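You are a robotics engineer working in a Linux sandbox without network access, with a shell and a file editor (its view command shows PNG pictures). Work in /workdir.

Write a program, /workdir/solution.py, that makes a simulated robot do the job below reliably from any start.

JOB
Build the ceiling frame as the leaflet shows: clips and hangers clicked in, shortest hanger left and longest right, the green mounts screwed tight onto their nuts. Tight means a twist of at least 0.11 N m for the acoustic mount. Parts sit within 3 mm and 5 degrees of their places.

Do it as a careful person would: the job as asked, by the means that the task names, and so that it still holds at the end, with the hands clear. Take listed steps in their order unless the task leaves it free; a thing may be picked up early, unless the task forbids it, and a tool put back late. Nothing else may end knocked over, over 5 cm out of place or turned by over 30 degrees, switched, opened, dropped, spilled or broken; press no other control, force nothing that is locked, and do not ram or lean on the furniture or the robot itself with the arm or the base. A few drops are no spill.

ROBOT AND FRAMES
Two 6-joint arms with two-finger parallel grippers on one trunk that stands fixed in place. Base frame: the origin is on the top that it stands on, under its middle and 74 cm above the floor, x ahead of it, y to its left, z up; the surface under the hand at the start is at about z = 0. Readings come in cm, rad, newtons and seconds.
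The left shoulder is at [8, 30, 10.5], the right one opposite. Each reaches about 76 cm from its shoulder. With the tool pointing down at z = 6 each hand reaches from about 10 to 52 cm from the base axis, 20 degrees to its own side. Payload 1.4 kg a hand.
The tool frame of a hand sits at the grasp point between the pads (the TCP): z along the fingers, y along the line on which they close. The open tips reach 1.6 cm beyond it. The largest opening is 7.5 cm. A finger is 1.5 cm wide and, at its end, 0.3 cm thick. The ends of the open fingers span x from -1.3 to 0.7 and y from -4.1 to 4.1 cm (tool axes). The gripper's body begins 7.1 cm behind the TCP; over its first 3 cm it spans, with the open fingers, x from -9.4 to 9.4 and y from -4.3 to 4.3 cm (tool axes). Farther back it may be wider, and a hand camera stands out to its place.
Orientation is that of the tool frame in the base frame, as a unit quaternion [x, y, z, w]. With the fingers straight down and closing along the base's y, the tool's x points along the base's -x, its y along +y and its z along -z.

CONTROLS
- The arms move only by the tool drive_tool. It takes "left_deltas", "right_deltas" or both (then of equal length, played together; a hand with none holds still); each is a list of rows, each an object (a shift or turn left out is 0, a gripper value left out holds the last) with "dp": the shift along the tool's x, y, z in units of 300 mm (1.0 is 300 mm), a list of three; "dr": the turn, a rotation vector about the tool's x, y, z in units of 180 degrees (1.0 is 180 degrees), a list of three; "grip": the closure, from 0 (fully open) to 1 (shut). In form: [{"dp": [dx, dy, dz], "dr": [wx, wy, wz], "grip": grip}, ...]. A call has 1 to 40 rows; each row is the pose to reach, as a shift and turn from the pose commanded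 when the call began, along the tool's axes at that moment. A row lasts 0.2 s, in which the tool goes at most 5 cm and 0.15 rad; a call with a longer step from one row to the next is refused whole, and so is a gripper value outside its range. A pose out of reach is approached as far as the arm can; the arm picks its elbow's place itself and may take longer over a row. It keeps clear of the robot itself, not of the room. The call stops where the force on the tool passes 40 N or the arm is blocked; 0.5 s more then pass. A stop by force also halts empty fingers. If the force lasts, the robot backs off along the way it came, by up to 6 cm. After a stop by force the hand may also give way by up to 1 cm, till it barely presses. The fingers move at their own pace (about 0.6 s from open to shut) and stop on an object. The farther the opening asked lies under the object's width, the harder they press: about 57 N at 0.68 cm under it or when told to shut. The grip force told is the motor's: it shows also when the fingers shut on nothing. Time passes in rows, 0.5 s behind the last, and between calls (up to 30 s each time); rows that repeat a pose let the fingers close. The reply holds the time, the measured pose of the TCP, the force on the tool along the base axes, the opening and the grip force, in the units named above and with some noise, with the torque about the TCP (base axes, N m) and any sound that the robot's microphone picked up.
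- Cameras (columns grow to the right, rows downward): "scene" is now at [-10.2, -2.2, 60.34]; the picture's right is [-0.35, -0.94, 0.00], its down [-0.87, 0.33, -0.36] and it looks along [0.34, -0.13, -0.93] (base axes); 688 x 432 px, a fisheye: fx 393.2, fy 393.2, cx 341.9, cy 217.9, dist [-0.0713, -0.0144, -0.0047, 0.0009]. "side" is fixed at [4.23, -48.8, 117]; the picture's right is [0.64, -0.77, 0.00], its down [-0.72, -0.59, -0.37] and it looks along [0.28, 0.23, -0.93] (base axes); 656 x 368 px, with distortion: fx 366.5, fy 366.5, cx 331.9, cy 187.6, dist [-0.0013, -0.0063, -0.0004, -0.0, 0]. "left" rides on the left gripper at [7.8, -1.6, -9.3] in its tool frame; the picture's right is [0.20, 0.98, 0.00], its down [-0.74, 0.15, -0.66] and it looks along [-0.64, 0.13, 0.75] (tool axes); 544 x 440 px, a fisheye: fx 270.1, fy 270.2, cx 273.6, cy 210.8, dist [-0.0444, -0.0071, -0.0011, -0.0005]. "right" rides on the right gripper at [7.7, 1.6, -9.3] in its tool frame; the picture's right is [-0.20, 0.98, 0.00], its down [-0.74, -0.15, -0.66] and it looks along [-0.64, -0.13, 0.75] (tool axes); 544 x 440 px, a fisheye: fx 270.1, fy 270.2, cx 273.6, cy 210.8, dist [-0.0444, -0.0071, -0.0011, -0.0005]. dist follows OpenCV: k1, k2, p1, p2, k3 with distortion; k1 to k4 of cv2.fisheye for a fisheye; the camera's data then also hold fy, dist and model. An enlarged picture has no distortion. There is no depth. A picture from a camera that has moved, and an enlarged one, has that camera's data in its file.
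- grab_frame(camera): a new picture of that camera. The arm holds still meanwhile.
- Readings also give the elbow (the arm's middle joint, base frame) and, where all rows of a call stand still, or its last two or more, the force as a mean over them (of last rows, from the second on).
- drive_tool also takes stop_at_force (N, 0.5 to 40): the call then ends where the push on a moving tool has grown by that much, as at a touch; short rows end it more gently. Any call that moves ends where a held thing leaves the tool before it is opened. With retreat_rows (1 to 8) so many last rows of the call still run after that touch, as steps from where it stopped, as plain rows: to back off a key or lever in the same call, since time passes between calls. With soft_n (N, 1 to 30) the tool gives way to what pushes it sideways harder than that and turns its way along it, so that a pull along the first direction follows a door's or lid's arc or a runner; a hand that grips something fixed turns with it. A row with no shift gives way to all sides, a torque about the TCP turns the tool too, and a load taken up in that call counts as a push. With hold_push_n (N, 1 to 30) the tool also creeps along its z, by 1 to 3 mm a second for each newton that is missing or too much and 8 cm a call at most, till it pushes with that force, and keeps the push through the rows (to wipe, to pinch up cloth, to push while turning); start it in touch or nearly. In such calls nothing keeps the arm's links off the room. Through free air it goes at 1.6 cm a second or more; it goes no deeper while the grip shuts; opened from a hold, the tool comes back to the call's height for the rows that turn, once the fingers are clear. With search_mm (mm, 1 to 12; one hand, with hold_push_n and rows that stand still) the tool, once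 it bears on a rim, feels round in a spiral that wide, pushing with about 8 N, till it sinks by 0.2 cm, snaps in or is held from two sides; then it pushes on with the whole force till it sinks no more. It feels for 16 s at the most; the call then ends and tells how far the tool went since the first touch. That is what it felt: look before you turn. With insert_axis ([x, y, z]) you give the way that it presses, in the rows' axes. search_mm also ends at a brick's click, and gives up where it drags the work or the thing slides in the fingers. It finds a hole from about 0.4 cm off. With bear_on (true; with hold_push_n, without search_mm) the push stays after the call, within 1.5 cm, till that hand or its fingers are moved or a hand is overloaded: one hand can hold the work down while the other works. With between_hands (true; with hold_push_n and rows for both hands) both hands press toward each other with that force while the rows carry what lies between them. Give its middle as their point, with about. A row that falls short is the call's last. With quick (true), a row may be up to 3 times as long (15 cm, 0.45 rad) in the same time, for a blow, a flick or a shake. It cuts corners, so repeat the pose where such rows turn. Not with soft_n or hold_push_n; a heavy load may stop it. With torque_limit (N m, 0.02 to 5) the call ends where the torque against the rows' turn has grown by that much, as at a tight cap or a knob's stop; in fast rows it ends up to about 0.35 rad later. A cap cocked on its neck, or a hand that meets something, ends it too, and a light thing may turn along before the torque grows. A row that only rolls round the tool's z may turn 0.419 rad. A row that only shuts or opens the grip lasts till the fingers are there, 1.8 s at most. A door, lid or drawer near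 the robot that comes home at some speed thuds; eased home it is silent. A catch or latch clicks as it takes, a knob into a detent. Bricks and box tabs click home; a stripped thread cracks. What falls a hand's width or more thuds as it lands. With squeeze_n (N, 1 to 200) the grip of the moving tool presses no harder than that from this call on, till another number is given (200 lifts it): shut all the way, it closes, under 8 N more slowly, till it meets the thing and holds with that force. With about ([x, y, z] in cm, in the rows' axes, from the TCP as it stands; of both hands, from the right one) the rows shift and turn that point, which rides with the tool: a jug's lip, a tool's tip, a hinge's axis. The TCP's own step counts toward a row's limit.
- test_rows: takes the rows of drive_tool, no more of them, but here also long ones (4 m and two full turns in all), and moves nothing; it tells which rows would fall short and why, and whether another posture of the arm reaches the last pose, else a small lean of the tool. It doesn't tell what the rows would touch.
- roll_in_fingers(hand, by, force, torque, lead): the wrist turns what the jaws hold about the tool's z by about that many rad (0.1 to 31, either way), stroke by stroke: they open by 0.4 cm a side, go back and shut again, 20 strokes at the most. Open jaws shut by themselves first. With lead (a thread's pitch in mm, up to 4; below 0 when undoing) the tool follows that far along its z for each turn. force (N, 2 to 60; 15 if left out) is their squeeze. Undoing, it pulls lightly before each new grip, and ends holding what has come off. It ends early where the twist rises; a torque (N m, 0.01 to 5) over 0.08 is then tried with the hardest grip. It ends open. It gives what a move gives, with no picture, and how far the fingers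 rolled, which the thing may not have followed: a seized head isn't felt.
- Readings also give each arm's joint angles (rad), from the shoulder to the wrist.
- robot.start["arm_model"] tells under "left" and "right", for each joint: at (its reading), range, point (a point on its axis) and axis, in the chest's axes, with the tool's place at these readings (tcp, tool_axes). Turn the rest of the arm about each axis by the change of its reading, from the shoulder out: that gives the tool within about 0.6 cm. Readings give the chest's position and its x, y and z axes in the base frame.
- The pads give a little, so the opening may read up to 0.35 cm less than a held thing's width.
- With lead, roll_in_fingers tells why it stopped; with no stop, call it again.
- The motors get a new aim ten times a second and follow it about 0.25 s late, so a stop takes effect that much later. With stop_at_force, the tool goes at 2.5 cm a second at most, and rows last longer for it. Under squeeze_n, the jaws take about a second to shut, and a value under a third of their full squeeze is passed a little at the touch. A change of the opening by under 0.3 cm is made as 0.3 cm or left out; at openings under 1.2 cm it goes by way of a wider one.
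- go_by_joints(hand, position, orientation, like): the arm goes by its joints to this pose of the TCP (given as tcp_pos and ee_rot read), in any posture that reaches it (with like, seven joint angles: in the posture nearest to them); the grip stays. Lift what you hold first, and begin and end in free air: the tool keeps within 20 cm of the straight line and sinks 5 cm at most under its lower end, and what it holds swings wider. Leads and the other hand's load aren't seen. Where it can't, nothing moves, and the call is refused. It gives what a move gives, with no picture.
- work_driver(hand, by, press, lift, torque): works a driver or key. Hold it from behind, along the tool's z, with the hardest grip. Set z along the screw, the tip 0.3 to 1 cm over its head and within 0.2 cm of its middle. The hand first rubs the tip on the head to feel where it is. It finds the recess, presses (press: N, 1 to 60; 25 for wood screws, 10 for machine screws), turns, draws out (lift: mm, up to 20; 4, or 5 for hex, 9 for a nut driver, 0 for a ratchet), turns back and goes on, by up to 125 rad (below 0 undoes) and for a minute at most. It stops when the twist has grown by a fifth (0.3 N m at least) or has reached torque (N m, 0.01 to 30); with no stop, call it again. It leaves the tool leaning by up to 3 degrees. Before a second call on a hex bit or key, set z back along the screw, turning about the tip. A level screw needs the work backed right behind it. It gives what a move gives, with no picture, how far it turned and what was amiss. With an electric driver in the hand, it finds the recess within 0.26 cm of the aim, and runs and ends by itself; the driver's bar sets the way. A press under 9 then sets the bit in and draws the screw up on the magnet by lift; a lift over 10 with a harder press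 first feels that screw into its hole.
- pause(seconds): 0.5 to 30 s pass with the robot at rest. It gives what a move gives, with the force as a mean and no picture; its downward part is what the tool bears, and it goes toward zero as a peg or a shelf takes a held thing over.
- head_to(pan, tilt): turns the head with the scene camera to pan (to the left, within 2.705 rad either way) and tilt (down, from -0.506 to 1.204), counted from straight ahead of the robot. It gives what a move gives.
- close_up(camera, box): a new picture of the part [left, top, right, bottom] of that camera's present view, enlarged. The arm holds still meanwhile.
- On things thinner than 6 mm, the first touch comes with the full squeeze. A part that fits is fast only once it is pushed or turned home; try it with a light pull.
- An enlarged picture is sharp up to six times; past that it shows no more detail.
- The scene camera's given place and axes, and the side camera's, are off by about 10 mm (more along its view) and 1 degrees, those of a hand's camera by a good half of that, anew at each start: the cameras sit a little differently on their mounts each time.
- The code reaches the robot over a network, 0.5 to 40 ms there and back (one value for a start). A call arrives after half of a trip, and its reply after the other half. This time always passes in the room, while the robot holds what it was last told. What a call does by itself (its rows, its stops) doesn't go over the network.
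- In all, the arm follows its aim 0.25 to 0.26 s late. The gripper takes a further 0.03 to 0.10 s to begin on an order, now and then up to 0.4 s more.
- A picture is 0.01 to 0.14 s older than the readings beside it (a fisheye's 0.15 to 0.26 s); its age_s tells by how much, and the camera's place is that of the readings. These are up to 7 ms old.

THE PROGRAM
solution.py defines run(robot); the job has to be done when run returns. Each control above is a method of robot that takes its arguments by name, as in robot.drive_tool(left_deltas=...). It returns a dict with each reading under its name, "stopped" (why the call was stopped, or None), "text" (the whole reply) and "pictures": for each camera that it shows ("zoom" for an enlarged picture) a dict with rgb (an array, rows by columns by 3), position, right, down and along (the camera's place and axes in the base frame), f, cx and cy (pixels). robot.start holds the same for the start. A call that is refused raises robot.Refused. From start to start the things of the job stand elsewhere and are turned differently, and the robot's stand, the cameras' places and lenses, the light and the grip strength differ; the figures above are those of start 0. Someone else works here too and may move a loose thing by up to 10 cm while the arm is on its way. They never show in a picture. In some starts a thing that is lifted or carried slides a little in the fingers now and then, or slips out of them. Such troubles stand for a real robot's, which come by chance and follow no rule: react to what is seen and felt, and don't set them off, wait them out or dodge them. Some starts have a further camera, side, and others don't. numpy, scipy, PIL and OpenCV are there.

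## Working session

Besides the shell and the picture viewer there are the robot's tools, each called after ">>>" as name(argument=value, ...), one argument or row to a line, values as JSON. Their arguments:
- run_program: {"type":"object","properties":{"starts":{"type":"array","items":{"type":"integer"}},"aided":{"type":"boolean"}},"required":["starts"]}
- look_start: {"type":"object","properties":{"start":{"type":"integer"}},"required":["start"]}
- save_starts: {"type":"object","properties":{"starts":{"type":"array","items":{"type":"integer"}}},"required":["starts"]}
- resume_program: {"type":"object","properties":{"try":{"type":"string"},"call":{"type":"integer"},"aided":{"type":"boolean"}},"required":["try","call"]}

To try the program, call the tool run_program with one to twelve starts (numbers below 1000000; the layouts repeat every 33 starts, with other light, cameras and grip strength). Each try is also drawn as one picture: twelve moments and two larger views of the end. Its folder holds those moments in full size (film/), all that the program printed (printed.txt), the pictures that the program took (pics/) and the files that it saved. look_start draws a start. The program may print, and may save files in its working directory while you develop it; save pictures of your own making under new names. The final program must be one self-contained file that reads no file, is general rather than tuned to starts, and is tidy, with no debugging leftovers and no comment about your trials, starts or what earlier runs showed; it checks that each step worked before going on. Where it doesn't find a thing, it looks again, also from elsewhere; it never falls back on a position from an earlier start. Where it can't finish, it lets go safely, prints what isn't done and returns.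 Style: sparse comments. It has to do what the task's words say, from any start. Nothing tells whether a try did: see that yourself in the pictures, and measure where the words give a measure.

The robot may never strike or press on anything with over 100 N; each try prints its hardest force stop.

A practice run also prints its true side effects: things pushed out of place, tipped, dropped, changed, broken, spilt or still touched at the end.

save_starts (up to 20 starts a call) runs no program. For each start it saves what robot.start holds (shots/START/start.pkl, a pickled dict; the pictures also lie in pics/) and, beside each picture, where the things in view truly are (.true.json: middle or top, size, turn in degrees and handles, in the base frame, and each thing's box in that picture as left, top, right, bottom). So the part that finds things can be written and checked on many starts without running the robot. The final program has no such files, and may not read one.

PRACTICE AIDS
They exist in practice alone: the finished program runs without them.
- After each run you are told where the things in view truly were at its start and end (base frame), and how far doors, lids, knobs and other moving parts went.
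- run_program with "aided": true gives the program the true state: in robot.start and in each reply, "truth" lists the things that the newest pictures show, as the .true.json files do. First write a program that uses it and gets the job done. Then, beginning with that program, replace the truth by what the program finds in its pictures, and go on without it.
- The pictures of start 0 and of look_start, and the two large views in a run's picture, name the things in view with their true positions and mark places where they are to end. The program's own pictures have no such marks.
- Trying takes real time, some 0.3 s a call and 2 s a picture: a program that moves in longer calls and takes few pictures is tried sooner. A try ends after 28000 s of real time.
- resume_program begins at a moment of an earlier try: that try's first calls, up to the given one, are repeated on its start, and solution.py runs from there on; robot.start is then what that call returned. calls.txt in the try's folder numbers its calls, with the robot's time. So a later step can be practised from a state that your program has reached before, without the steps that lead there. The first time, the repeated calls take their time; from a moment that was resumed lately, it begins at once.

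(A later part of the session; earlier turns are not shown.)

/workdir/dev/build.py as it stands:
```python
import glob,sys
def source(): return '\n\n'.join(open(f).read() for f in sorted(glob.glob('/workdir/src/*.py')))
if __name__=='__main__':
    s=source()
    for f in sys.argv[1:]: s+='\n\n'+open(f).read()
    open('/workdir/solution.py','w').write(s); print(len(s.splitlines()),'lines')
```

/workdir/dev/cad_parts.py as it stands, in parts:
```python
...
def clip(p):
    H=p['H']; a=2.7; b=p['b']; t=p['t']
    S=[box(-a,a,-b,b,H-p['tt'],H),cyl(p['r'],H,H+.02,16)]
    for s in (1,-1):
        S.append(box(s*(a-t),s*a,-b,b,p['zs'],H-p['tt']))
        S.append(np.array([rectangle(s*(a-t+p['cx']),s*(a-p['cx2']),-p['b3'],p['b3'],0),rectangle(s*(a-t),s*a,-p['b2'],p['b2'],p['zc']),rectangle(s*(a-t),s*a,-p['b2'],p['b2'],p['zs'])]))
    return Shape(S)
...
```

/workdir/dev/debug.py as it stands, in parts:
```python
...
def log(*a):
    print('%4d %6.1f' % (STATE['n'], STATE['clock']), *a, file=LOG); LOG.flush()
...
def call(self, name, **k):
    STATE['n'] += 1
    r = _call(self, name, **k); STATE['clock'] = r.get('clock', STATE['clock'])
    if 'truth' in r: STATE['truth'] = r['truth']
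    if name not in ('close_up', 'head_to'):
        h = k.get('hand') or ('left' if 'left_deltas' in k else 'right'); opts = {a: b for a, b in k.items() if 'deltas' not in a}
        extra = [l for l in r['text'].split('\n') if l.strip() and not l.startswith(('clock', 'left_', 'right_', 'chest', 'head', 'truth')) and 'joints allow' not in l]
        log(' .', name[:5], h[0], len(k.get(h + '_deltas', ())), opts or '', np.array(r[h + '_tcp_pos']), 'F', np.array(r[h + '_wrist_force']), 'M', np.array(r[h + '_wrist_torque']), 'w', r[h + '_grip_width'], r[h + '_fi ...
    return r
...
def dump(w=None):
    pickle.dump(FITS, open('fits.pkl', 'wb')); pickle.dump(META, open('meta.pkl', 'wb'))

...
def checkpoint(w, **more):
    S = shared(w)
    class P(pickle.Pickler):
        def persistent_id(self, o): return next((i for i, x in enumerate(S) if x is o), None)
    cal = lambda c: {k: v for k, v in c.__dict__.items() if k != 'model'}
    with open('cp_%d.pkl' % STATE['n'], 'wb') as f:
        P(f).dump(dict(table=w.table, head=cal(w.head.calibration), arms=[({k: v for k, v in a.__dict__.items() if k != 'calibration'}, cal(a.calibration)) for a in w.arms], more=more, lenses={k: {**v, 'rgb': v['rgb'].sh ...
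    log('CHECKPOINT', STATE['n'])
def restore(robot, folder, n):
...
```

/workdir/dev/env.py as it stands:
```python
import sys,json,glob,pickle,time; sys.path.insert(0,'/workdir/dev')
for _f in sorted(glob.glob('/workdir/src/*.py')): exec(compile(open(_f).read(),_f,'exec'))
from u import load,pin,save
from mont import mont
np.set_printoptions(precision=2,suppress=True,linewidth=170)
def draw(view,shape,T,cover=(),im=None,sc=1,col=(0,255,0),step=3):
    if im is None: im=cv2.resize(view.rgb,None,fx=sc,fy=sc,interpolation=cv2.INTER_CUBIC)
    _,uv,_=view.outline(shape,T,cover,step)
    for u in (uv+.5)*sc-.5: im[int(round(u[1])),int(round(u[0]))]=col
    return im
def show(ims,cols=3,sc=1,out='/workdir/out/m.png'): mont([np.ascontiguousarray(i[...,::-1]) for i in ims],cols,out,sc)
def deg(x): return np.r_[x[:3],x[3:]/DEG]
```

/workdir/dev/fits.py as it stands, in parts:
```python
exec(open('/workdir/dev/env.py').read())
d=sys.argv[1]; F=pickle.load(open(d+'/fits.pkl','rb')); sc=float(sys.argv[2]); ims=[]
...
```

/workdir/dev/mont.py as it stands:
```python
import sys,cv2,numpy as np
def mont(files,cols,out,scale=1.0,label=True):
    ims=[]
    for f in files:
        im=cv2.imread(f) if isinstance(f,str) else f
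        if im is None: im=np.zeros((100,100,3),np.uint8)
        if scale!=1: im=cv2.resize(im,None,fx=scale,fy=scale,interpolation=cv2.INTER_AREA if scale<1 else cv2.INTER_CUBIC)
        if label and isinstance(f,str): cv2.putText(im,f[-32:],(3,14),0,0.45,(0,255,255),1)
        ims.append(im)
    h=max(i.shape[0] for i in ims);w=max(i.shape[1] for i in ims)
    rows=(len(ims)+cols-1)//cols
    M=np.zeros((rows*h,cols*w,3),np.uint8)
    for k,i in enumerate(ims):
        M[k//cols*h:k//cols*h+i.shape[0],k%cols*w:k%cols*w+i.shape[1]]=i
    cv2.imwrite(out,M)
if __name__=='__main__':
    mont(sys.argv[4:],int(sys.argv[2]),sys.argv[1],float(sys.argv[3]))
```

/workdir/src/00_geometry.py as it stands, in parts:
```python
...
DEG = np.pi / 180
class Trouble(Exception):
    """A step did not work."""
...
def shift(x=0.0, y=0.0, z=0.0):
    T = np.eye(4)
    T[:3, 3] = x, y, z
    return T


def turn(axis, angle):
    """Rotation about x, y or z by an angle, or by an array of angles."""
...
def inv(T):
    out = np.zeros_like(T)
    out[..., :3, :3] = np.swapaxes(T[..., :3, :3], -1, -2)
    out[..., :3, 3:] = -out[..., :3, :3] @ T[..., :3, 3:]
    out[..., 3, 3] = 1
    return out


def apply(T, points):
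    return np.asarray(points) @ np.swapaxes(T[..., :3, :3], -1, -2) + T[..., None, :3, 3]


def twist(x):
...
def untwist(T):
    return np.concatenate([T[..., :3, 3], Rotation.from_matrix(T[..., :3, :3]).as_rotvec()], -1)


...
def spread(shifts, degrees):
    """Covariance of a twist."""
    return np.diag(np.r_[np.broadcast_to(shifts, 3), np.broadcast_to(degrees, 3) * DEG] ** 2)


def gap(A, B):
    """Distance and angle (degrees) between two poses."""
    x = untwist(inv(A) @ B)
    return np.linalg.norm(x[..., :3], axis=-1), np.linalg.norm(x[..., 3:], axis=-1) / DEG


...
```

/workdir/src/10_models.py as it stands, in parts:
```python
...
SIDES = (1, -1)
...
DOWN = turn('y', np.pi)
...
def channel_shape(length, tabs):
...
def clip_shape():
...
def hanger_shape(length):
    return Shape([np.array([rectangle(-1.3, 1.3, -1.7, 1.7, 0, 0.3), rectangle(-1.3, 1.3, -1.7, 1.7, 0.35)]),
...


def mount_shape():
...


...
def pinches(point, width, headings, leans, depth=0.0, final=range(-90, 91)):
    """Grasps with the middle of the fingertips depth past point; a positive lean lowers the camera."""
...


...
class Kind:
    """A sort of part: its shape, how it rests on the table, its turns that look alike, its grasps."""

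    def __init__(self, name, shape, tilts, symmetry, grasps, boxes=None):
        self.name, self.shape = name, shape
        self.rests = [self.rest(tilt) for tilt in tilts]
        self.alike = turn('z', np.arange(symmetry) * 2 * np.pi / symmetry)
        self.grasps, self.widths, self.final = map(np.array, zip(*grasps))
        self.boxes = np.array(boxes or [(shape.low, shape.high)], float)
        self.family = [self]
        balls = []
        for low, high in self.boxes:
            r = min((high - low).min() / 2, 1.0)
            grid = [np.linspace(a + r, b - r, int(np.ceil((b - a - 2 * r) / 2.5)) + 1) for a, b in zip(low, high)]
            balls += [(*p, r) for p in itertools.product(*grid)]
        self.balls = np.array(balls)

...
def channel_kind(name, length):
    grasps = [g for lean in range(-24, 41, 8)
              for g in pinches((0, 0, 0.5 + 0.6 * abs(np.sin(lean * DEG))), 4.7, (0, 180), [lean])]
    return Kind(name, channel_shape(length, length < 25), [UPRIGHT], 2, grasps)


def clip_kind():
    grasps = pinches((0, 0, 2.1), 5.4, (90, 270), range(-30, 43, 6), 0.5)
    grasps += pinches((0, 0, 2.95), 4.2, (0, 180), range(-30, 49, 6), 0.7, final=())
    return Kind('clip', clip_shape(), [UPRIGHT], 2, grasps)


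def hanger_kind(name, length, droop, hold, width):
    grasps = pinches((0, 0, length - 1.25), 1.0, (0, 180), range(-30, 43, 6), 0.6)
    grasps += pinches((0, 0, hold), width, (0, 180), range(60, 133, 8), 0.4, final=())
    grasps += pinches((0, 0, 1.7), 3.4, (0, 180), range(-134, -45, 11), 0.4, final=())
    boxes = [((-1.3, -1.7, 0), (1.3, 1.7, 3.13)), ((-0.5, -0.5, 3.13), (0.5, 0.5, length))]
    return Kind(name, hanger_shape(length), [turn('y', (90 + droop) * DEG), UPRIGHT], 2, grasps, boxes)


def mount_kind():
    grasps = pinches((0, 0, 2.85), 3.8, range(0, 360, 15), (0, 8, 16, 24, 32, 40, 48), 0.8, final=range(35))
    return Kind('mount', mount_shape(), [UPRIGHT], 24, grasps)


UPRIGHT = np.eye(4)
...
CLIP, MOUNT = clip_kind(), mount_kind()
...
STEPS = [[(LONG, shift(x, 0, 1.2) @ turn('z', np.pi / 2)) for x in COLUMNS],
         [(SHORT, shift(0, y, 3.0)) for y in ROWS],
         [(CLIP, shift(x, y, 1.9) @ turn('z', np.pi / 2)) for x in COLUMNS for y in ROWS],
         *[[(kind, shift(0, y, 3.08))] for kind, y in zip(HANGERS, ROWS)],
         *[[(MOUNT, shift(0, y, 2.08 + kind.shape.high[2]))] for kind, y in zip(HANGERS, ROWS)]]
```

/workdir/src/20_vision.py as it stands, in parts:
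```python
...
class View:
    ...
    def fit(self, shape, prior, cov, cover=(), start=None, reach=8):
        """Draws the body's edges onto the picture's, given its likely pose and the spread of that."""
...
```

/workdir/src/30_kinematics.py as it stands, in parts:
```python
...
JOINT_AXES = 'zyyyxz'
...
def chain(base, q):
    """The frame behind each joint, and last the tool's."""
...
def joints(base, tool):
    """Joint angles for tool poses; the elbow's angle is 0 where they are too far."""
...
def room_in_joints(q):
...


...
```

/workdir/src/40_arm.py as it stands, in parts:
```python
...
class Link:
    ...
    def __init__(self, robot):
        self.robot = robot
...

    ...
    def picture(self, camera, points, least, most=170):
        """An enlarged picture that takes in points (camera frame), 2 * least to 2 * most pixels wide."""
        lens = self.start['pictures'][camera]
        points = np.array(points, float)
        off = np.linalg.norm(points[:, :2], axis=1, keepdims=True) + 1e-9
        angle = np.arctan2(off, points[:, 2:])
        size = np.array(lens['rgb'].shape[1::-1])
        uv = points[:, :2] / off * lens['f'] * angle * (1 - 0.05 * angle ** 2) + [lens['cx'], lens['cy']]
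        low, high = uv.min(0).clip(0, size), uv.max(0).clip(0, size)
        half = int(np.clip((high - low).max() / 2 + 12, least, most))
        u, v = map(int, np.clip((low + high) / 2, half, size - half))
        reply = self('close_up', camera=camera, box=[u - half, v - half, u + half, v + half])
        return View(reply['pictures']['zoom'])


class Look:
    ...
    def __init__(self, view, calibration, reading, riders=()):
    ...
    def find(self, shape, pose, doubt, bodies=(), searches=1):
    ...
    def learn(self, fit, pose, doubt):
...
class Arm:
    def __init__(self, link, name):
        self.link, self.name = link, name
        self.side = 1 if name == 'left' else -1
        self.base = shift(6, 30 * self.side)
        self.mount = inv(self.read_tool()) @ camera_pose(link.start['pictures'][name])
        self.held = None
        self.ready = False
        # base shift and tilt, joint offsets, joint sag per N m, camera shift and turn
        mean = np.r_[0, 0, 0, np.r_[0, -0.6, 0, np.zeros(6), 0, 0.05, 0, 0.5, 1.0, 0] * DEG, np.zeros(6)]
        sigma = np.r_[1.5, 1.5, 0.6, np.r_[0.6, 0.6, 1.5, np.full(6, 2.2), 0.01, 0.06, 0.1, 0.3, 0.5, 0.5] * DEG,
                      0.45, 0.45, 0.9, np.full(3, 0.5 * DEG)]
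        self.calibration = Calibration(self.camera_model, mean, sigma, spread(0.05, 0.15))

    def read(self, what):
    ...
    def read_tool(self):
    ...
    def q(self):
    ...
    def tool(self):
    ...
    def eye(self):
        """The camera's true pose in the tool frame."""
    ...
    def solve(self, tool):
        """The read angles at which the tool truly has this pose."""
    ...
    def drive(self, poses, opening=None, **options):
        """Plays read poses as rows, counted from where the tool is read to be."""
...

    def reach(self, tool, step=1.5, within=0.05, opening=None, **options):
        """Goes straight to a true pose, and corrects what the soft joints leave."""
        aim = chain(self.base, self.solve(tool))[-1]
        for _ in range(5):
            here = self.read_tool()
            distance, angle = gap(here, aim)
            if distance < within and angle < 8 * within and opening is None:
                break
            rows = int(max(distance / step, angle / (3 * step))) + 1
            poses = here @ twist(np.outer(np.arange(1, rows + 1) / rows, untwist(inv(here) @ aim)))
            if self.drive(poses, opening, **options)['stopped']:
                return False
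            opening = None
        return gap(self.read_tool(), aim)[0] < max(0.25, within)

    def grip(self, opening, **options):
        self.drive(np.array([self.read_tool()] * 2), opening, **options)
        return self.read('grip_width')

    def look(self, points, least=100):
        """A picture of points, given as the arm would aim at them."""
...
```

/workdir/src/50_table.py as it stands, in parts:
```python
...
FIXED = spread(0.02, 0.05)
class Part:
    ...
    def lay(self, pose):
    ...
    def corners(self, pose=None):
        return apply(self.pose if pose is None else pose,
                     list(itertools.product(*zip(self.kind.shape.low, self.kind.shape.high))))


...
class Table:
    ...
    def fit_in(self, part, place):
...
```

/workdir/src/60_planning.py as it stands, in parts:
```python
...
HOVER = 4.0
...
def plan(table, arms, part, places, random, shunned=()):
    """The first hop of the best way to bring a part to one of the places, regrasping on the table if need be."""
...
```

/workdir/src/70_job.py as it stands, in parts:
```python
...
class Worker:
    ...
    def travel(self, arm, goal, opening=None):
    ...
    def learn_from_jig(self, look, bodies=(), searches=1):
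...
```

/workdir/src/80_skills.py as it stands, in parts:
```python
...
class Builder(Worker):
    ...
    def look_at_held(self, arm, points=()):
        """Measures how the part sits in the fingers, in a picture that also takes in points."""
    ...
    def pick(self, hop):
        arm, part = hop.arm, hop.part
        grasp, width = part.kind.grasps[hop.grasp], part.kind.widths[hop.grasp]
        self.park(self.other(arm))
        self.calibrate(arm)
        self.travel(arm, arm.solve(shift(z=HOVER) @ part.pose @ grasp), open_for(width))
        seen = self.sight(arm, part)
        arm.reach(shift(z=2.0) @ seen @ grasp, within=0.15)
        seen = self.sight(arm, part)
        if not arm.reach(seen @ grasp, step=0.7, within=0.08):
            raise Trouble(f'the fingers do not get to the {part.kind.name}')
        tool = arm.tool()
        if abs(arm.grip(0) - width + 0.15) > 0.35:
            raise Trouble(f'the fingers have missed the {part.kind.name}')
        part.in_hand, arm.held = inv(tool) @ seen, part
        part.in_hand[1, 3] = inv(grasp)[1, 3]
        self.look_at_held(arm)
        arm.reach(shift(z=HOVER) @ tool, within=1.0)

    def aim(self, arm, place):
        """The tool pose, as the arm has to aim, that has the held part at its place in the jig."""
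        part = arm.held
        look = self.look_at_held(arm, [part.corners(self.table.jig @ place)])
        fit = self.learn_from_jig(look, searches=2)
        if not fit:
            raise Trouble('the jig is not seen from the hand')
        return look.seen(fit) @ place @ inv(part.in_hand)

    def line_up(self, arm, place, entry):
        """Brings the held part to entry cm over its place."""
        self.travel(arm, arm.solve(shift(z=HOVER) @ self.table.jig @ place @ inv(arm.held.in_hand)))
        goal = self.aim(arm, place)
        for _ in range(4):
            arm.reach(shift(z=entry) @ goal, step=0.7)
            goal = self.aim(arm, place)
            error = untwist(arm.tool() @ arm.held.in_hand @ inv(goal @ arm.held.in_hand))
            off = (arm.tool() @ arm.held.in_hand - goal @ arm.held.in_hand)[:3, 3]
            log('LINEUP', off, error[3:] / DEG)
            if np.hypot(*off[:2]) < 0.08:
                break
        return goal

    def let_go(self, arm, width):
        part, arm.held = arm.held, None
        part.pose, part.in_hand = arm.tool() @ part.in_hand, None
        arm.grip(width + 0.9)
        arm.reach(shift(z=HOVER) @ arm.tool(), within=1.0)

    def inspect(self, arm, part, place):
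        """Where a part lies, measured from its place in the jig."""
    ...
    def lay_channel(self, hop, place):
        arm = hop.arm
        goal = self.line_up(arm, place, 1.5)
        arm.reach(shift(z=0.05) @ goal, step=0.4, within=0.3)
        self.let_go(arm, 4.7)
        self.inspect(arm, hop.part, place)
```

```bash
cd /workdir && python3 - <<'E'
s=open('src/40_arm.py').read()
old=s[s.index("        low, high = uv.min(0).clip(0, size)"):s.index("        half = int(np.clip(")]
s=s.replace(old,"""        shown = ((uv > 0) & (uv < size)).all(1)
        uv = uv[shown] if shown.any() else uv.clip(0, size)
        low, high = uv.min(0), uv.max(0)
""")
old=s[s.index("    def reach(self"):s.index("    def grip(self")]
s=s.replace(old,'''    def go(self, tool, step=1.5, opening=None, **options):
        """Goes straight toward a true pose."""
        here, aim = self.read_tool(), chain(self.base, self.solve(tool))[-1]
        distance, angle = gap(here, aim)
        rows = int(max(distance / step, angle / (3 * step))) + 1
        fractions = np.r_[np.arange(1, rows + 1) / rows, 1]
        return self.drive(here @ twist(np.outer(fractions, untwist(inv(here) @ aim))), opening, **options)

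    def reach(self, tool, step=1.5, within=0.1, **options):
        """Goes to a true pose and corrects what the soft joints leave; tells whether it got there."""
        for _ in range(4):
            if self.go(tool, step, **options)['stopped']:
                return False
            off = np.linalg.norm((self.tool() - tool)[:3, 3] * (1, 1, 0.5))
            if off < within:
                break
        return off < within + 0.15

''')
s=s.replace("mean, sigma, spread(0.05, 0.15))","mean, sigma, spread(0.12, 0.25))")
open('src/40_arm.py','w').write(s)
s=open('src/10_models.py').read()
s=s.replace("""    grasps = [g for lean in range(-24, 41, 8)
              for g in pinches((0, 0, 0.5 + 0.6 * abs(np.sin(lean * DEG))), 4.7, (0, 180), [lean])]
    return Kind(name, channel_shape(length, length < 25), [UPRIGHT], 2, grasps)""",
"""    grasps = [g for lean in range(-24, 41, 8) for s in SIDES
              for g in pinches((-0.9 * s, 0, 0.7 + 0.6 * abs(np.sin(lean * DEG))), 4.7, [90 - 90 * s], [lean])]
    return Kind(name, channel_shape(length, length < 25), 1.1, [UPRIGHT], 2, grasps)""")
s=s.replace("def __init__(self, name, shape, tilts, symmetry, grasps, boxes=None):\n        self.name, self.shape = name, shape","def __init__(self, name, shape, entry, tilts, symmetry, grasps, boxes=None):\n        self.name, self.shape, self.entry = name, shape, entry")
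s=s.replace("clip_shape(), [UPRIGHT]","clip_shape(), 2.9, [UPRIGHT]").replace("hanger_shape(length), [turn","hanger_shape(length), 1.75, [turn").replace("mount_shape(), [UPRIGHT]","mount_shape(), 1.0, [UPRIGHT]")
open('src/10_models.py','w').write(s)
s=open('src/50_table.py').read()
s=s.replace("""        return apply(self.pose if pose is None else pose,
                     list(itertools.product(*zip(self.kind.shape.low, self.kind.shape.high))))""","""        shape = self.kind.shape
        return apply(self.pose if pose is None else pose, [*itertools.product(*zip(shape.low, shape.high)), shape.middle])""")
open('src/50_table.py','w').write(s)
s=open('src/80_skills.py').read()
s=s.replace("""        fit = self.learn_from_jig(look, searches=2)
        if not fit:
            raise Trouble('the jig is not seen from the hand')
""","""        fit = look.find(self.table.frame, self.table.jig, FIXED, (), 2)
        if fit.score < 0.3 and fit.count > 60:
            raise Trouble('the jig is not seen from the hand')
        look.learn(fit, self.table.jig, FIXED)
""")
old=s[s.index("    def line_up("):s.index("    def let_go(")]
s=s.replace(old,'''    def line_up(self, arm, place):
        """Brings the held part to just over its place; returns the tool pose that has it home."""
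        part, entry = arm.held, arm.held.kind.entry
        self.travel(arm, arm.solve(shift(z=entry + 2) @ self.table.jig @ place @ inv(part.in_hand)))
        goal = self.aim(arm, place)
        for _ in range(3):
            arm.reach(shift(z=entry + 0.5) @ goal, step=0.7, within=0.07)
            goal = self.aim(arm, place)
            error = untwist(arm.tool() @ arm.held.in_hand @ inv(goal @ arm.held.in_hand))
            off = (arm.tool() @ arm.held.in_hand - goal @ arm.held.in_hand)[:3, 3]
            log('LINEUP', off, error[3:] / DEG)
            if np.hypot(*off[:2]) < 0.15:
                break
        return goal

''')
s=s.replace("""        goal = self.line_up(arm, place, 1.5)
        arm.reach(shift(z=0.05) @ goal, step=0.4, within=0.3)
""","""        goal = self.line_up(arm, place)
        arm.reach(shift(z=0.15) @ goal, step=0.4, within=0.2)
""").replace("step=0.7, within=0.08","step=0.7, within=0.15").replace("within=0.15)\n        seen = self.sight","within=0.3)\n        seen = self.sight")
s+='''
    def put_down(self, hop):
        arm, part = hop.arm, hop.part
        rest, pose = hop.target
        self.travel(arm, arm.solve(shift(z=HOVER) @ pose @ inv(part.in_hand)))
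        self.look_at_held(arm)
        goal = pose @ inv(part.in_hand)
        arm.reach(shift(z=1) @ goal, within=0.5)
        arm.go(shift(z=-1.2) @ goal, step=0.25, stop_at_force=5)
        log('DOWN', (arm.tool() - goal)[:3, 3])
        self.let_go(arm, part.kind.widths[hop.grasp] + 1)
        part.rest, part.vague = rest, True
        part.lay(part.pose)
'''
open('src/80_skills.py','w').write(s)
E
cat > exp/t2.py <<'E'
def run(robot):
    try:
        w,_=restore(robot,'012_start2',137); t=w.table
        for a in w.arms: a.calibration.noise=spread(.12,.25)
        for step in STEPS[:3]:
            places=[p for _,p in step if not any(f.place is p for f in t.fitted)]; kind=step[0][0]
            while places:
                hop=min(filter(None,(plan(t,w.arms,p,places,w.random) for p in t.loose if p.kind is kind)),key=lambda h:h.cost)
                w.pick(hop); place=inv(t.jig)@hop.target[1]; arm=hop.arm
                if kind is CLIP:
                    goal=w.line_up(arm,place); w.link('pause',seconds=0.5); checkpoint(w,goal=goal,hop=hop,place=place)
                    off=arm.tool()
                    for k in range(24):
                        arm.drive(np.array([shift(z=-.25)@arm.read_tool()]*2)); log('   OFF',(arm.tool()-goal)[:3,3])
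                        if arm.read('wrist_force')[2]>35: break
                    w.look_at_held(arm); w.let_go(arm,5.4); w.inspect(arm,hop.part,place); return
                w.lay_channel(hop,place); t.fit_in(hop.part,hop.place); places=[p for p in places if p is not hop.place]
                w.link('pause',seconds=0.5); checkpoint(w)
    except Exception: traceback.print_exc(file=sys.stdout)
    finally: dump()
E
python3 dev/build.py dev/debug.py exp/t2.py
```

```text
1442 lines
```

>>> resume_program(
  try="012_start2",
  call=137,
)

```text
start 2: the program ran to its end; ended at 331 s after 150 calls; force stops 0; side effects: none; picture: runs/016_start2/film.png
truly, at the start (base frame, cm): long channel middle [28.2, -24.1, 0.9], turned 9.0 degrees; long channel middle [29.7, -34.3, 0.9], turned -2.0 degrees; short channel middle [14.1, -6.1, 0.9], turned 82.0 degrees; short channel middle [22.3, 21.0, 0.9], turned 12.0 degrees; short channel middle [36.6, 36.2, 0.9], turned -4.0 degrees; saddle clip middle [16.6, -49.6, 1.6], turned -125.0 degrees; saddle clip middle [22.9, -58.5, 1.6], turned -149.0 degrees; saddle clip middle [34.9, -50.6, 1.6], turned 21.0 degrees; saddle clip middle [25.0, -50.0, 1.6], turned -116.0 degrees; saddle clip middle [51.0, -37.6, 1.6], turned -80.0 degrees; saddle clip middle [53.4, -47.1, 1.6], turned 157.0 degrees; short hanger middle [38.0, 47.2, 1.3], turned -28.0 degrees; medium hanger middle [27.9, 50.5, 1.3], turned -110.0 degrees; long hanger middle [18.1, 45.4, 1.0], turned -52.0 degrees; acoustic mount middle [44.0, 20.5, 1.5], turned 54.0 degrees; acoustic mount middle [46.3, 28.3, 1.5], turned -105.0 degrees
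truly, at the end (base frame, cm): long channel middle [43.2, -2.0, 2.1], turned 90.0 degrees; long channel middle [28.8, -2.0, 2.1], turned 90.0 degrees; short channel middle [36.0, -12.5, 3.9], turned 0.0 degrees; short channel middle [36.0, -2.0, 3.9], turned 0.0 degrees; short channel middle [35.9, 8.6, 3.9], turned 0.0 degrees; saddle clip middle [16.6, -49.6, 1.6], turned -125.0 degrees; saddle clip middle [22.9, -58.5, 1.6], turned -149.0 degrees; saddle clip middle [34.9, -50.6, 1.6], turned 21.0 degrees; saddle clip middle [28.7, -12.5, 3.5], turned -90.0 degrees; saddle clip middle [51.0, -37.6, 1.6], turned -80.0 degrees; saddle clip middle [53.4, -47.1, 1.6], turned 157.0 degrees; short hanger middle [38.0, 47.2, 1.3], turned -28.0 degrees; medium hanger middle [27.9, 50.5, 1.3], turned -110.0 degrees; long hanger middle [18.1, 45.4, 1.0], turned -52.0 degrees; acoustic mount middle [44.0, 20.5, 1.5], turned 54.0 degrees; acoustic mount middle [46.3, 28.3, 1.5], turned -105.0 degrees
```

```bash
cd /workdir && grep -v " \. \| fit .*channel s\|> park\|> calib\|> sight" runs/016_start2/log.txt | cut -c1-170; sed -n '/OFF/,$p' runs/016_start2/log.txt | grep " \. " | cut -c1-200
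```

```text
 138  167.2 > pick 
 146  178.2 > lay_channel  
 146  178.2 > line_up right 
 148  181.4  fit right pic 148 frame s 0.62 n 55 sur 2.8 [-0.31 -0.01 -0.06 -0.25  0.07  0.53]
 153  186.1  fit right pic 153 frame s 0.74 n 135 sur 1.4 [-0.07  0.13  0.1   0.11 -0.08 -0.06]
 153  186.1 LINEUP [-0.24 -0.01  1.26] [-0.13  0.29  0.79]
 158  190.2  fit right pic 158 frame s 0.73 n 122 sur 1.0 [-0.    0.07  0.07  0.07 -0.05 -0.16]
 158  190.2 LINEUP [-0.08  0.03  1.85] [ 0.09 -0.02 -0.14]
 161  194.3 > let_go right 
 164  197.2  fit right pic 164 frame s 0.66 n 373 sur 0.9 [-0.04 -0.    0.06  0.06 -0.01 -0.13]
 164  197.2 INSPECT long channel 0.66 0.70 [ 0.09 -0.01  0.01 -0.48  0.18 -0.02]
 165  198.6 CHECKPOINT 165
 165  198.6 > pick 
 173  208.7 > lay_channel  
 173  208.7 > line_up right 
 175  212.1  fit right pic 175 frame s 0.41 n 182 sur 2.5 [ 0.14 -0.24  0.03 -0.02  0.17 -0.39]
 178  214.8  fit right pic 178 frame s 0.49 n 120 sur 2.3 [-0.06 -0.03  0.24  0.04  0.19  0.01]
 178  214.8 LINEUP [ 0.17 -0.24  1.4 ] [-0.2   0.16 -0.5 ]
 183  218.9  fit right pic 183 frame s 0.50 n 108 sur 2.6 [-0.18  0.13  0.23  0.02  0.12  0.27]
 183  218.9 LINEUP [-0.01 -0.12  1.58] [-0.09  0.03 -0.18]
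 187  224.0 > let_go right 
 190  226.2  fit right pic 190 frame s 0.59 n 516 sur 1.5 [0.12 0.06 0.04 0.04 0.14 0.02]
 190  226.2 INSPECT short channel 0.59 0.68 [ 0.    0.04 -0.04 -0.47 -0.19 -0.01]
 191  227.7 CHECKPOINT 191
 191  227.7 > pick 
 203  243.8 > lay_channel  
 203  243.8 > line_up left 
 205  246.5  fit left pic 205 frame s 0.47 n 314 sur 1.2 [-0.13 -0.09 -0.03 -0.03  0.33 -0.05]
 210  251.2  fit left pic 210 frame s 0.51 n 211 sur 1.7 [ 0.2   0.12  0.12  0.13 -0.33  0.13]
 210  251.2 LINEUP [-0.24 -0.11  1.57] [-0.05  0.56 -0.03]
 214  254.3  fit left pic 214 frame s 0.41 n 170 sur 1.3 [ 0.16  0.14  0.02  0.1  -0.27  0.16]
 214  254.3 LINEUP [ 0.11 -0.07  1.7 ] [ 0.   -0.14 -0.07]
 215  256.3 > let_go left 
 218  258.5  fit left pic 218 frame s 0.57 n 642 sur 1.4 [ 0.15  0.12  0.05  0.1  -0.01  0.18]
 218  258.5 INSPECT short channel 0.57 0.66 [ 0.05 -0.05 -0.02 -0.17  0.27 -0.1 ]
 219  260.0 CHECKPOINT 219
 219  260.0 > pick 
 227  269.1 > lay_channel  
 227  269.1 > line_up left 
 229  271.4  fit left pic 229 frame s 0.66 n 906 sur 2.5 [ 0.15 -0.25 -0.14 -0.02 -0.25 -0.05]
 232  274.2  fit left pic 232 frame s 0.64 n 879 sur 0.5 [ 0.05 -0.01 -0.02  0.01 -0.08 -0.02]
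 232  274.2 LINEUP [ 0.12 -0.2   1.48] [-0.07  0.05 -0.06]
 237  278.4  fit left pic 237 frame s 0.65 n 861 sur 0.9 [ 0.08  0.02  0.04 -0.02 -0.23 -0.01]
 237  278.4 LINEUP [-0.02 -0.07  1.74] [ 0.09  0.05 -0.07]
 238  280.4 > let_go left 
 241  282.8  fit left pic 241 frame s 0.55 n 904 sur 2.6 [ 0.07  0.18  0.07 -0.16  0.07 -0.3 ]
 241  282.8 INSPECT short channel 0.55 0.65 [ 0.01 -0.1  -0.01  0.6  -0.13  0.34]
 242  284.4 CHECKPOINT 242
 242  284.4 > pick 
 245  291.1  fit right pic 245 clip s 0.67 n 337 sur 1.5 [ 0.29 -0.01 -0.13  0.87  0.08  0.81]
 248  293.4  fit right pic 248 clip s 0.64 n 389 sur 1.2 [-0.05  0.21 -0.02  0.68  0.15 -0.4 ]
 251  296.6  fit right pic 251 clip s 0.63 n 374 sur 0.7 [ 0.03  0.01  0.15 -0.   -0.33  0.3 ]
 252  298.1 > line_up right 
 254  301.1  fit right pic 254 clip s 0.65 n 296 sur 1.2 [-0.06 -0.15 -0.06 -2.79  0.89 -0.39]
 254  301.1  fit right pic 254 frame s 0.51 n 850 sur 3.1 [ 0.04 -0.03 -0.04 -0.63  0.03 -0.26]
 258  304.6  fit right pic 258 clip s 0.66 n 330 sur 0.5 [ 0.04  0.03  0.02  0.08 -0.56  0.47]
 258  304.6  fit right pic 258 frame s 0.49 n 814 sur 2.2 [ 0.06  0.02 -0.04  0.01  0.44 -0.11]
 258  304.6 LINEUP [-0.12  0.05  3.44] [-0.   -0.24  0.29]
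 259  306.1 CHECKPOINT 259
 260  307.0    OFF [-0.13  0.06  3.12]
 261  307.9    OFF [-0.17  0.14  2.95]
 262  308.9    OFF [-0.16  0.07  2.78]
 263  309.8    OFF [-0.13  0.08  2.54]
 264  310.7    OFF [-0.15  0.04  2.22]
 265  311.6    OFF [-0.17  0.05  1.95]
 266  312.6    OFF [-0.13  0.05  1.75]
 267  313.5    OFF [-0.1   0.05  1.55]
 268  314.4    OFF [-0.1   0.04  1.3 ]
 269  315.4    OFF [-0.07  0.04  1.06]
 270  316.3    OFF [-0.08  0.07  0.87]
 271  317.2    OFF [0.03 0.06 0.7 ]
 272  318.1    OFF [0.07 0.11 0.56]
 273  319.1    OFF [ 0.11 -0.02  0.05]
 274  320.0    OFF [0.1  0.01 0.04]
 275  320.9    OFF [0.1  0.02 0.02]
 276  321.9    OFF [0.09 0.03 0.01]
 277  322.8    OFF [ 0.08  0.04 -0.02]
 278  323.7    OFF [ 0.07  0.06 -0.03]
 279  324.6    OFF [ 0.06  0.08 -0.05]
 280  325.6    OFF [ 0.1   0.06 -0.06]
 281  326.5    OFF [ 0.09  0.07 -0.09]
 282  327.4    OFF [ 0.1   0.08 -0.1 ]
 283  328.4    OFF [ 0.06  0.07 -0.2 ]
 284  328.4  fit right pic 284 clip s 0.48 n 363 sur 0.2 [-0.01  0.03  0.01  0.46  0.21 -0.08]
 284  328.4 > let_go right 
 287  331.1  fit right pic 287 frame s 0.50 n 887 sur 1.4 [ 0.08  0.1  -0.04 -0.13 -0.12  0.16]
 287  331.1  fit right pic 287 clip s 0.60 n 242 sur 0.6 [-0.   -0.02 -0.05  0.7  -0.07 -0.09]
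 287  331.1 INSPECT clip 0.50 0.60 [-0.   -0.02 -0.05  0.7  -0.07 -0.09]
 261  307.9  . drive r 2  [ 28.39 -12.44   7.98] F [0.7 0.3 0.3] M [-0.03  0.01  0.01] w 5.28 55.8  
 262  308.9  . drive r 2  [ 28.4  -12.51   7.81] F [-0.1  0.3  0.4] M [-0.03  0.04 -0.03] w 5.28 55.8  
 263  309.8  . drive r 2  [ 28.43 -12.5    7.57] F [-0.1  0.9  0.3] M [-0.02  0.02  0.02] w 5.28 56.7  
 264  310.7  . drive r 2  [ 28.4  -12.54   7.25] F [0.4 0.4 0.4] M [-0.03 -0.03 -0.01] w 5.28 56.0  
 265  311.6  . drive r 2  [ 28.38 -12.53   6.98] F [-0.7 -0.7  0.3] M [-0.03  0.    0.01] w 5.28 56.7  
 266  312.6  . drive r 2  [ 28.42 -12.53   6.78] F [-2.1 -1.5 -0.9] M [-0.03 -0.01  0.  ] w 5.28 56.5  
 267  313.5  . drive r 2  [ 28.45 -12.53   6.58] F [-3.  -1.1 -1.4] M [-0.06  0.04 -0.03] w 5.28 56.2  
 268  314.4  . drive r 2  [ 28.44 -12.54   6.33] F [-0.6 -1.8  0.1] M [-0.04 -0.03 -0.03] w 5.28 56.7  
 269  315.4  . drive r 2  [ 28.47 -12.54   6.09] F [0.2 0.3 0.7] M [-0.04  0.    0.01] w 5.28 56.2  
 270  316.3  . drive r 2  [ 28.46 -12.51   5.9 ] F [0.5 0.2 1.6] M [-0.01  0.   -0.03] w 5.28 56.3  
 271  317.2  . drive r 2  [ 28.57 -12.52   5.73] F [0.4 0.4 0.5] M [-0.02  0.   -0.02] w 5.28 56.3  
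 272  318.1  . drive r 2  [ 28.61 -12.47   5.58] F [ 0.4 -0.2  2. ] M [ 0.01  0.03 -0.03] w 5.28 56.8  
 273  319.1  . drive r 2  [ 28.64 -12.6    5.07] F [ 0.2 -1.4  2.2] M [-0.02  0.    0.02] w 5.28 56.6  
 274  320.0  . drive r 2  [ 28.63 -12.57   5.06] F [ 0.5 -0.4  2. ] M [-0.02  0.04  0.  ] w 5.28 56.0  
 275  320.9  . drive r 2  [ 28.63 -12.56   5.04] F [1.  0.1 4.9] M [-0.02  0.08 -0.02] w 5.28 56.3  
 276  321.9  . drive r 2  [ 28.62 -12.55   5.03] F [2.  0.2 7.5] M [-0.01  0.12 -0.01] w 5.28 56.3  
 277  322.8  . drive r 2  [ 28.61 -12.54   5.01] F [2.3 1.  8.9] M [-0.06  0.09 -0.01] w 5.28 56.1  
 278  323.7  . drive r 2  [ 28.6  -12.52   4.99] F [ 2.2 -0.2 12. ] M [-0.08  0.05 -0.01] w 5.28 56.3  
 279  324.6  . drive r 2  [ 28.59 -12.5    4.97] F [ 1.7  0.1 11. ] M [-0.11  0.1   0.01] w 5.28 56.8  
 280  325.6  . drive r 2  [ 28.63 -12.52   4.96] F [ 2.3 -0.1 13.4] M [-0.1   0.02 -0.01] w 5.28 56.1  
 281  326.5  . drive r 2  [ 28.63 -12.51   4.93] F [ 1.  -1.2 14.2] M [-0.11  0.04  0.02] w 5.28 56.8  
 282  327.4  . drive r 2  [ 28.64 -12.5    4.92] F [ 1.7 -0.1 14.7] M [-0.06  0.01 -0.01] w 5.28 56.5  
 283  328.4  . drive r 2  [ 28.59 -12.51   4.82] F [ 1.3 -0.6 14.7] M [-0.59  0.33  0.05] w 5.28 57.1  heard: snap
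 285  329.7  . drive r 2  [ 28.28 -12.74   3.1 ] F [-0.6 -1.3  6.1] M [ 0.13  0.01 -0.01] w 6.27 0.0  
 286  331.1  . drive r 4  [ 28.4  -12.65   5.99] F [ 1.2  0.3 -0.6] M [-0.02 -0.04 -0.01] w 6.29 0.0  
```

```bash
cd /workdir && cat > exp/t3.py <<'E'
def run(robot):
    try:
        w,m=restore(robot,'016_start2',259); t=w.table; hop=m['hop']; arm=hop.arm; goal=m['goal']
        def off(tag): log('   OFF',tag,(arm.tool()-goal)[:3,3], untwist(arm.tool()@inv(goal))[3:]/DEG)
        def down(): return (arm.read_tool()[:3,:3].T@[0,0,-1]).tolist()
        for dy in (.15,.3,-.2):
            arm.reach(shift(0,dy,3.4)@goal,within=.07); off('start')
            arm.go(shift(0,dy,1)@goal,step=.3,stop_at_force=4); off('down')
            arm.reach(shift(0,dy,3.4)@goal,within=.3)
        arm.reach(shift(.2,.35,3.4)@goal,within=.07); off('start')
        r=arm.drive(np.array([arm.read_tool()]*3),hold_push_n=22,search_mm=5,insert_axis=down()); off('search')
        w.link('pause',seconds=1); off('pause')
        w.look_at_held(arm); w.let_go(arm,5.4); w.inspect(arm,hop.part,m['place'])
    except Exception: traceback.print_exc(file=sys.stdout)
    finally: dump()
E
python3 dev/build.py dev/debug.py exp/t3.py; cat > dev/lg.sh <<'E'
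#!/bin/bash
# usage: lg.sh [run] [grep -v pattern]
d=${1:-$(ls -d /workdir/runs/* | tail -1)}
grep -v "> park\|> calib\|> sight${2:+\\|$2}" $d/log.txt | cut -c1-${W:-220}
E
chmod +x dev/lg.sh
```

```text
1437 lines
```

>>> resume_program(
  try="016_start2",
  call=259,
)

```text
start 2: the program ran to its end; ended at 350 s after 25 calls; force stops 0; side effects: none; picture: runs/017_start2/film.png
truly, at the start (base frame, cm): long channel middle [28.2, -24.1, 0.9], turned 9.0 degrees; long channel middle [29.7, -34.3, 0.9], turned -2.0 degrees; short channel middle [14.1, -6.1, 0.9], turned 82.0 degrees; short channel middle [22.3, 21.0, 0.9], turned 12.0 degrees; short channel middle [36.6, 36.2, 0.9], turned -4.0 degrees; saddle clip middle [16.6, -49.6, 1.6], turned -125.0 degrees; saddle clip middle [22.9, -58.5, 1.6], turned -149.0 degrees; saddle clip middle [34.9, -50.6, 1.6], turned 21.0 degrees; saddle clip middle [25.0, -50.0, 1.6], turned -116.0 degrees; saddle clip middle [51.0, -37.6, 1.6], turned -80.0 degrees; saddle clip middle [53.4, -47.1, 1.6], turned 157.0 degrees; short hanger middle [38.0, 47.2, 1.3], turned -28.0 degrees; medium hanger middle [27.9, 50.5, 1.3], turned -110.0 degrees; long hanger middle [18.1, 45.4, 1.0], turned -52.0 degrees; acoustic mount middle [44.0, 20.5, 1.5], turned 54.0 degrees; acoustic mount middle [46.3, 28.3, 1.5], turned -105.0 degrees
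truly, at the end (base frame, cm): long channel middle [43.2, -1.9, 2.1], turned 90.0 degrees; long channel middle [28.8, -2.0, 2.1], turned 90.0 degrees; short channel middle [36.0, -12.6, 3.9], turned 0.0 degrees; short channel middle [36.0, -2.0, 3.9], turned 0.0 degrees; short channel middle [36.0, 8.5, 3.9], turned 0.0 degrees; saddle clip middle [16.6, -49.6, 1.6], turned -125.0 degrees; saddle clip middle [22.9, -58.5, 1.6], turned -149.0 degrees; saddle clip middle [34.9, -50.6, 1.6], turned 21.0 degrees; saddle clip middle [29.0, -12.1, 5.4], turned -90.0 degrees; saddle clip middle [51.0, -37.6, 1.6], turned -80.0 degrees; saddle clip middle [53.4, -47.1, 1.6], turned 157.0 degrees; short hanger middle [38.0, 47.2, 1.3], turned -28.0 degrees; medium hanger middle [27.9, 50.5, 1.3], turned -110.0 degrees; long hanger middle [18.1, 45.4, 1.0], turned -52.0 degrees; acoustic mount middle [44.0, 20.5, 1.5], turned 54.0 degrees; acoustic mount middle [46.3, 28.3, 1.5], turned -105.0 degrees
```

```bash
cd /workdir && W=420 dev/lg.sh "" "drive r 2  \["
```

```text
 260  307.2  . pause r 0 {'seconds': 0.5} [ 28.51 -12.5    8.5 ] F [ 0.3  0.9 -0.2] M [-0.01 -0.04  0.01] w 5.28 56.3  
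 264  310.9    OFF start [0.05 0.19 3.48] [ 0.01  0.1  -0.05]
 265  312.7  . drive r 10 {'stop_at_force': 4} [ 28.65 -12.44   7.7 ] F [-0.1 -1.4 -0.6] M [ 0.02 -0.03 -0.02] w 5.28 56.4 stopped in row 6 (right hand): the force on the tool changed by as much as was asked; the commanded pose now lies on the row's line, as far along as the tool got stopped in row 6 (right hand): the force on the tool changed by as much as was asked; the commanded pose now lies on the row's line, as
 265  312.7    OFF down [0.09 0.14 2.67] [ 0.23 -0.24 -0.16]
 267  314.5    OFF start [0.04 0.3  3.5 ] [ 0.12 -0.13  0.07]
 268  316.3  . drive r 10 {'stop_at_force': 4} [ 28.59 -12.24   7.72] F [0.8 0.7 0.7] M [-0.05  0.03  0.02] w 5.28 56.4 stopped in row 6 (right hand): the force on the tool changed by as much as was asked; the commanded pose now lies on the row's line, as far along as the tool got stopped in row 6 (right hand): the force on the tool changed by as much as was asked; the commanded pose now lies on the row's line, as fa
 268  316.3    OFF down [0.03 0.34 2.69] [ 0.23 -0.24  0.07]
 273  320.9    OFF start [-0.12 -0.27  3.45] [ 0.1  -0.13  0.06]
 274  323.5  . drive r 10 {'stop_at_force': 4} [ 28.67 -12.73   6.29] F [-0.7 -0.8  0.9] M [0.01 0.03 0.03] w 5.28 56.4  
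 274  323.5    OFF down [ 0.13 -0.15  1.26] [ 0.1  -0.23  0.06]
 275  324.6  . drive r 3  [ 28.53 -12.86   8.08] F [-2.4 -1.9 -0.9] M [ 0.01 -0.01 -0.03] w 5.28 55.7  
 277  326.4    OFF start [0.21 0.36 3.5 ] [ 0.12 -0.24  0.06]
 278  344.4  . drive r 3 {'hold_push_n': 22, 'search_mm': 5, 'insert_axis': [0.007927104237221193, -0.00807108796705972, 0.9999360072311826]} [ 29.08 -12.23   7.63] F [-1.5  1.9 10.5] M [-0.3  -0.08 -0.03] w 5.28 56.1  the right tool went since the first touch: [0.08, 0.02, 0.01]
 278  344.4    OFF search [0.53 0.35 2.57] [-0.01  1.93 -0.14]
 279  345.9  . pause r 0 {'seconds': 1} [ 29.1  -12.23   7.63] F [-2.   1.1 10.7] M [-0.26 -0.05 -0.1 ] w 5.28 56.6  
 279  345.9    OFF pause [0.55 0.35 2.57] [-0.01  1.93 -0.14]
 280  345.9  fit right pic 280 clip s 0.60 n 357 sur 0.9 [-0.01 -0.16  0.16 -0.75  0.22 -0.06]
 280  345.9 > let_go right 
 282  349.1  . drive r 4  [ 30.16 -12.12   9.62] F [-0.1 -0.4 -0.9] M [ 0.   -0.03  0.  ] w 6.27 0.1  
 283  350.3  . drive r 3  [ 28.93 -12.53  11.67] F [ 0.1  0.2 -0.8] M [ 0.04 -0.03 -0.02] w 6.27 0.1  
 284  350.3  fit right pic 284 frame s 0.54 n 1267 sur 2.3 [ 0.07  0.07  0.12  0.52 -0.15  0.1 ]
 284  350.3  fit right pic 284 clip s 0.20 n 189 sur 3.4 [ 0.23 -0.54  0.13  2.37  0.61 -0.04]
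 284  350.3 INSPECT clip 0.54 0.20 [ 0.23 -0.54  0.13  2.37  0.61 -0.04]
```

```bash
cd /workdir && cat > /tmp/k.py <<'E'
exec(open('/workdir/dev/env.py').read())
import re
base=shift(6,-30)
for yaw in (0,180):
    T=shift(28.63,-12.57,5.06)@turn('z',yaw*DEG)@DOWN; q=joints(base,T); print(q, room_in_joints(q))
T=shift(28.63,-12.57,5.06)@DOWN; q=joints(base,T)
F=chain(base,q); J=np.array([np.r_[np.cross(F[j][:3,'xyz'.index(a)],(T[:3,3]-F[j][:3,3])/100),F[j][:3,'xyz'.index(a)]] for j,a in enumerate(JOINT_AXES)]).T
rows=[l for l in open('runs/016_start2/log.txt') if ' . drive' in l and 274<=int(l.split()[0])<=282]
V=np.array([[float(x) for x in ' '.join(re.findall(r'\[([^\]]*)\]',l)).split()] for l in rows])
tau=V[:,3:]@J; dq=np.array([joints(base,shift(*(V[0,:3]-V[i,:3]+[0,0,-.25*i]))@T)-q for i in range(len(V))])
print(tau); print(dq*1000)
print([np.polyfit(dq[:,j],tau[:,j],1)[0] for j in (1,2,3)])
E
python3 /tmp/k.py
```

```text
[0.57 0.23 1.63 1.28 0.   0.57] 0.491737526913552
[ 0.76 -0.03  1.91  1.26 -0.   -2.38] -0.3238987462826364
[[-0.18 -0.5  -0.43  0.07  0.05 -0.02]
 [-0.17 -1.27 -1.21  0.04 -0.07  0.02]
 [-0.31 -1.98 -1.99 -0.05 -0.08  0.02]
 [-0.18 -2.38 -2.49 -0.16 -0.14  0.05]
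 [-0.44 -3.19 -2.92  0.11 -0.02  0.  ]
 [-0.26 -2.85 -2.57  0.19 -0.08 -0.01]
 [-0.43 -3.58 -3.26  0.11 -0.02  0.01]
 [-0.43 -3.68 -2.88  0.57 -0.01 -0.07]
 [-0.33 -3.92 -3.4   0.25 -0.14  0.01]]
[[  0.     0.     0.     0.     0.     0.  ]
 [ -0.26   2.31   6.64  -8.95  -0.    -0.26]
 [ -0.69   5.11  13.1  -18.2   -0.    -0.69]
 [ -1.12   7.88  19.2  -27.07  -0.    -1.12]
 [ -1.81  10.52  25.47 -35.99  -0.    -1.81]
 [ -2.5   13.25  31.66 -44.9   -0.    -2.5 ]
 [ -1.31  15.44  38.96 -54.4   -0.    -1.31]
 [ -1.57  18.08  44.88 -62.96  -0.    -1.57]
 [ -1.66  20.76  51.62 -72.38  -0.    -1.66]]
[np.float64(-157.4432631700034), np.float64(-50.680426488516076), np.float64(-5.494272447315606)]
```

```bash
cd /workdir && cat > exp/t3.py <<'E'
def run(robot):
    try:
        w,m=restore(robot,'016_start2',259); t=w.table; hop=m['hop']; arm=hop.arm; goal=m['goal']; part=arm.held
        def off(tag): log('   OFF',tag,(arm.tool()-goal)[:3,3], untwist(arm.tool()@inv(goal))[3:]/DEG)
        P=goal@part.in_hand
        def pose(s,dx,h,a): return P@shift(s*(2.45+dx),0,h)@turn('y',s*a*DEG)@shift(-2.45*s)@inv(part.in_hand)
        for s,dy in ((1,.25),(1,-.25),(-1,.25),(-1,-.25),(1,0)):
            E=shift(0,dy,0)
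            arm.reach(E@pose(s,.35,3.5,12),within=.15); off('start')
            way=[(.35,3.0,12),(.35,2.6,12),(.35,2.35,12),(0,2.35,12),(-.3,2.35,12),(-.6,2.35,12),(-.6,2.35,12),(-.6,2.25,8),(-.6,2.1,4),(-.6,1.9,0),(-.5,1.5,0),(-.2,1.1,0),(0,.7,0),(0,.4,0)]
            arm.drive(chain(arm.base,arm.solve(np.array([E@pose(s,*x) for x in way])))[-1],stop_at_force=8); off('in')
            if dy: arm.go(shift(z=3.6)@goal,step=.5)
        arm.go(shift(z=-.2)@goal,step=.3); off('home')
        R=[]; cmd=np.zeros(6); q0=arm.q()
        def jog(dq):
            nonlocal cmd
            r=w.link('drive_tool',right_deltas=[{'dp':(x[:3]/30).tolist(),'dr':(x[3:]/np.pi).tolist()} for x in untwist(inv(chain(arm.base,q0+cmd)[-1])@chain(arm.base,q0+cmd+np.outer([.5,1,1,1,1],dq))[-1])])
            cmd=cmd+dq; R.append((cmd,arm.q(),np.array(arm.read('joint angles')),np.r_[arm.read('wrist_force'),arm.read('wrist_torque')]))
        T=arm.read_tool(); F=chain(arm.base,q0); J=np.array([np.r_[np.cross(F[j][:3,'xyz'.index(a)],(T[:3,3]-F[j][:3,3])/100),F[j][:3,'xyz'.index(a)]] for j,a in enumerate(JOINT_AXES)]).T
        K=np.array([80,80,80,10,10,10.])
        jog(np.zeros(6))
        for i in range(6): jog(J.T@[0,0,-4,0,0,0]/K); off('push')
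        for j in range(6):
            for sgn in (1,1,-1,-1,-1,-1,1,1): jog(np.eye(6)[j]*sgn*(.012 if j<3 else .04))
        pickle.dump((R,J,q0),open('k.pkl','wb'))
    except Exception: traceback.print_exc(file=sys.stdout)
    finally: dump()
E
python3 dev/build.py dev/debug.py exp/t3.py; sed -i "s/r\['stopped'\] or '', ' | '.join(extra)\[:400\]/' | '.join(extra)[:400]/" dev/debug.py
```

```text
1449 lines
```

>>> resume_program(
  try="016_start2",
  call=259,
)

```text
start 2: the program ran to its end; ended at 429 s after 77 calls; force stops 0; side effects: cf clip3 is still touched; picture: runs/018_start2/film.png
truly, at the start (base frame, cm): long channel middle [28.2, -24.1, 0.9], turned 9.0 degrees; long channel middle [29.7, -34.3, 0.9], turned -2.0 degrees; short channel middle [14.1, -6.1, 0.9], turned 82.0 degrees; short channel middle [22.3, 21.0, 0.9], turned 12.0 degrees; short channel middle [36.6, 36.2, 0.9], turned -4.0 degrees; saddle clip middle [16.6, -49.6, 1.6], turned -125.0 degrees; saddle clip middle [22.9, -58.5, 1.6], turned -149.0 degrees; saddle clip middle [34.9, -50.6, 1.6], turned 21.0 degrees; saddle clip middle [25.0, -50.0, 1.6], turned -116.0 degrees; saddle clip middle [51.0, -37.6, 1.6], turned -80.0 degrees; saddle clip middle [53.4, -47.1, 1.6], turned 157.0 degrees; short hanger middle [38.0, 47.2, 1.3], turned -28.0 degrees; medium hanger middle [27.9, 50.5, 1.3], turned -110.0 degrees; long hanger middle [18.1, 45.4, 1.0], turned -52.0 degrees; acoustic mount middle [44.0, 20.5, 1.5], turned 54.0 degrees; acoustic mount middle [46.3, 28.3, 1.5], turned -105.0 degrees
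truly, at the end (base frame, cm): long channel middle [43.2, -1.9, 2.1], turned 90.0 degrees; long channel middle [28.8, -1.9, 2.1], turned 90.0 degrees; short channel middle [36.1, -12.5, 3.9], turned 0.0 degrees; short channel middle [36.0, -2.0, 3.9], turned 0.0 degrees; short channel middle [36.0, 8.5, 3.9], turned 0.0 degrees; saddle clip middle [16.6, -49.6, 1.6], turned -125.0 degrees; saddle clip middle [22.9, -58.5, 1.6], turned -149.0 degrees; saddle clip middle [34.9, -50.6, 1.6], turned 21.0 degrees; saddle clip middle [28.8, -12.4, 3.5], turned -90.0 degrees; saddle clip middle [51.0, -37.6, 1.6], turned -80.0 degrees; saddle clip middle [53.4, -47.1, 1.6], turned 157.0 degrees; short hanger middle [38.0, 47.2, 1.3], turned -28.0 degrees; medium hanger middle [27.9, 50.5, 1.3], turned -110.0 degrees; long hanger middle [18.1, 45.4, 1.0], turned -52.0 degrees; acoustic mount middle [44.0, 20.5, 1.5], turned 54.0 degrees; acoustic mount middle [46.3, 28.3, 1.5], turned -105.0 degrees
```

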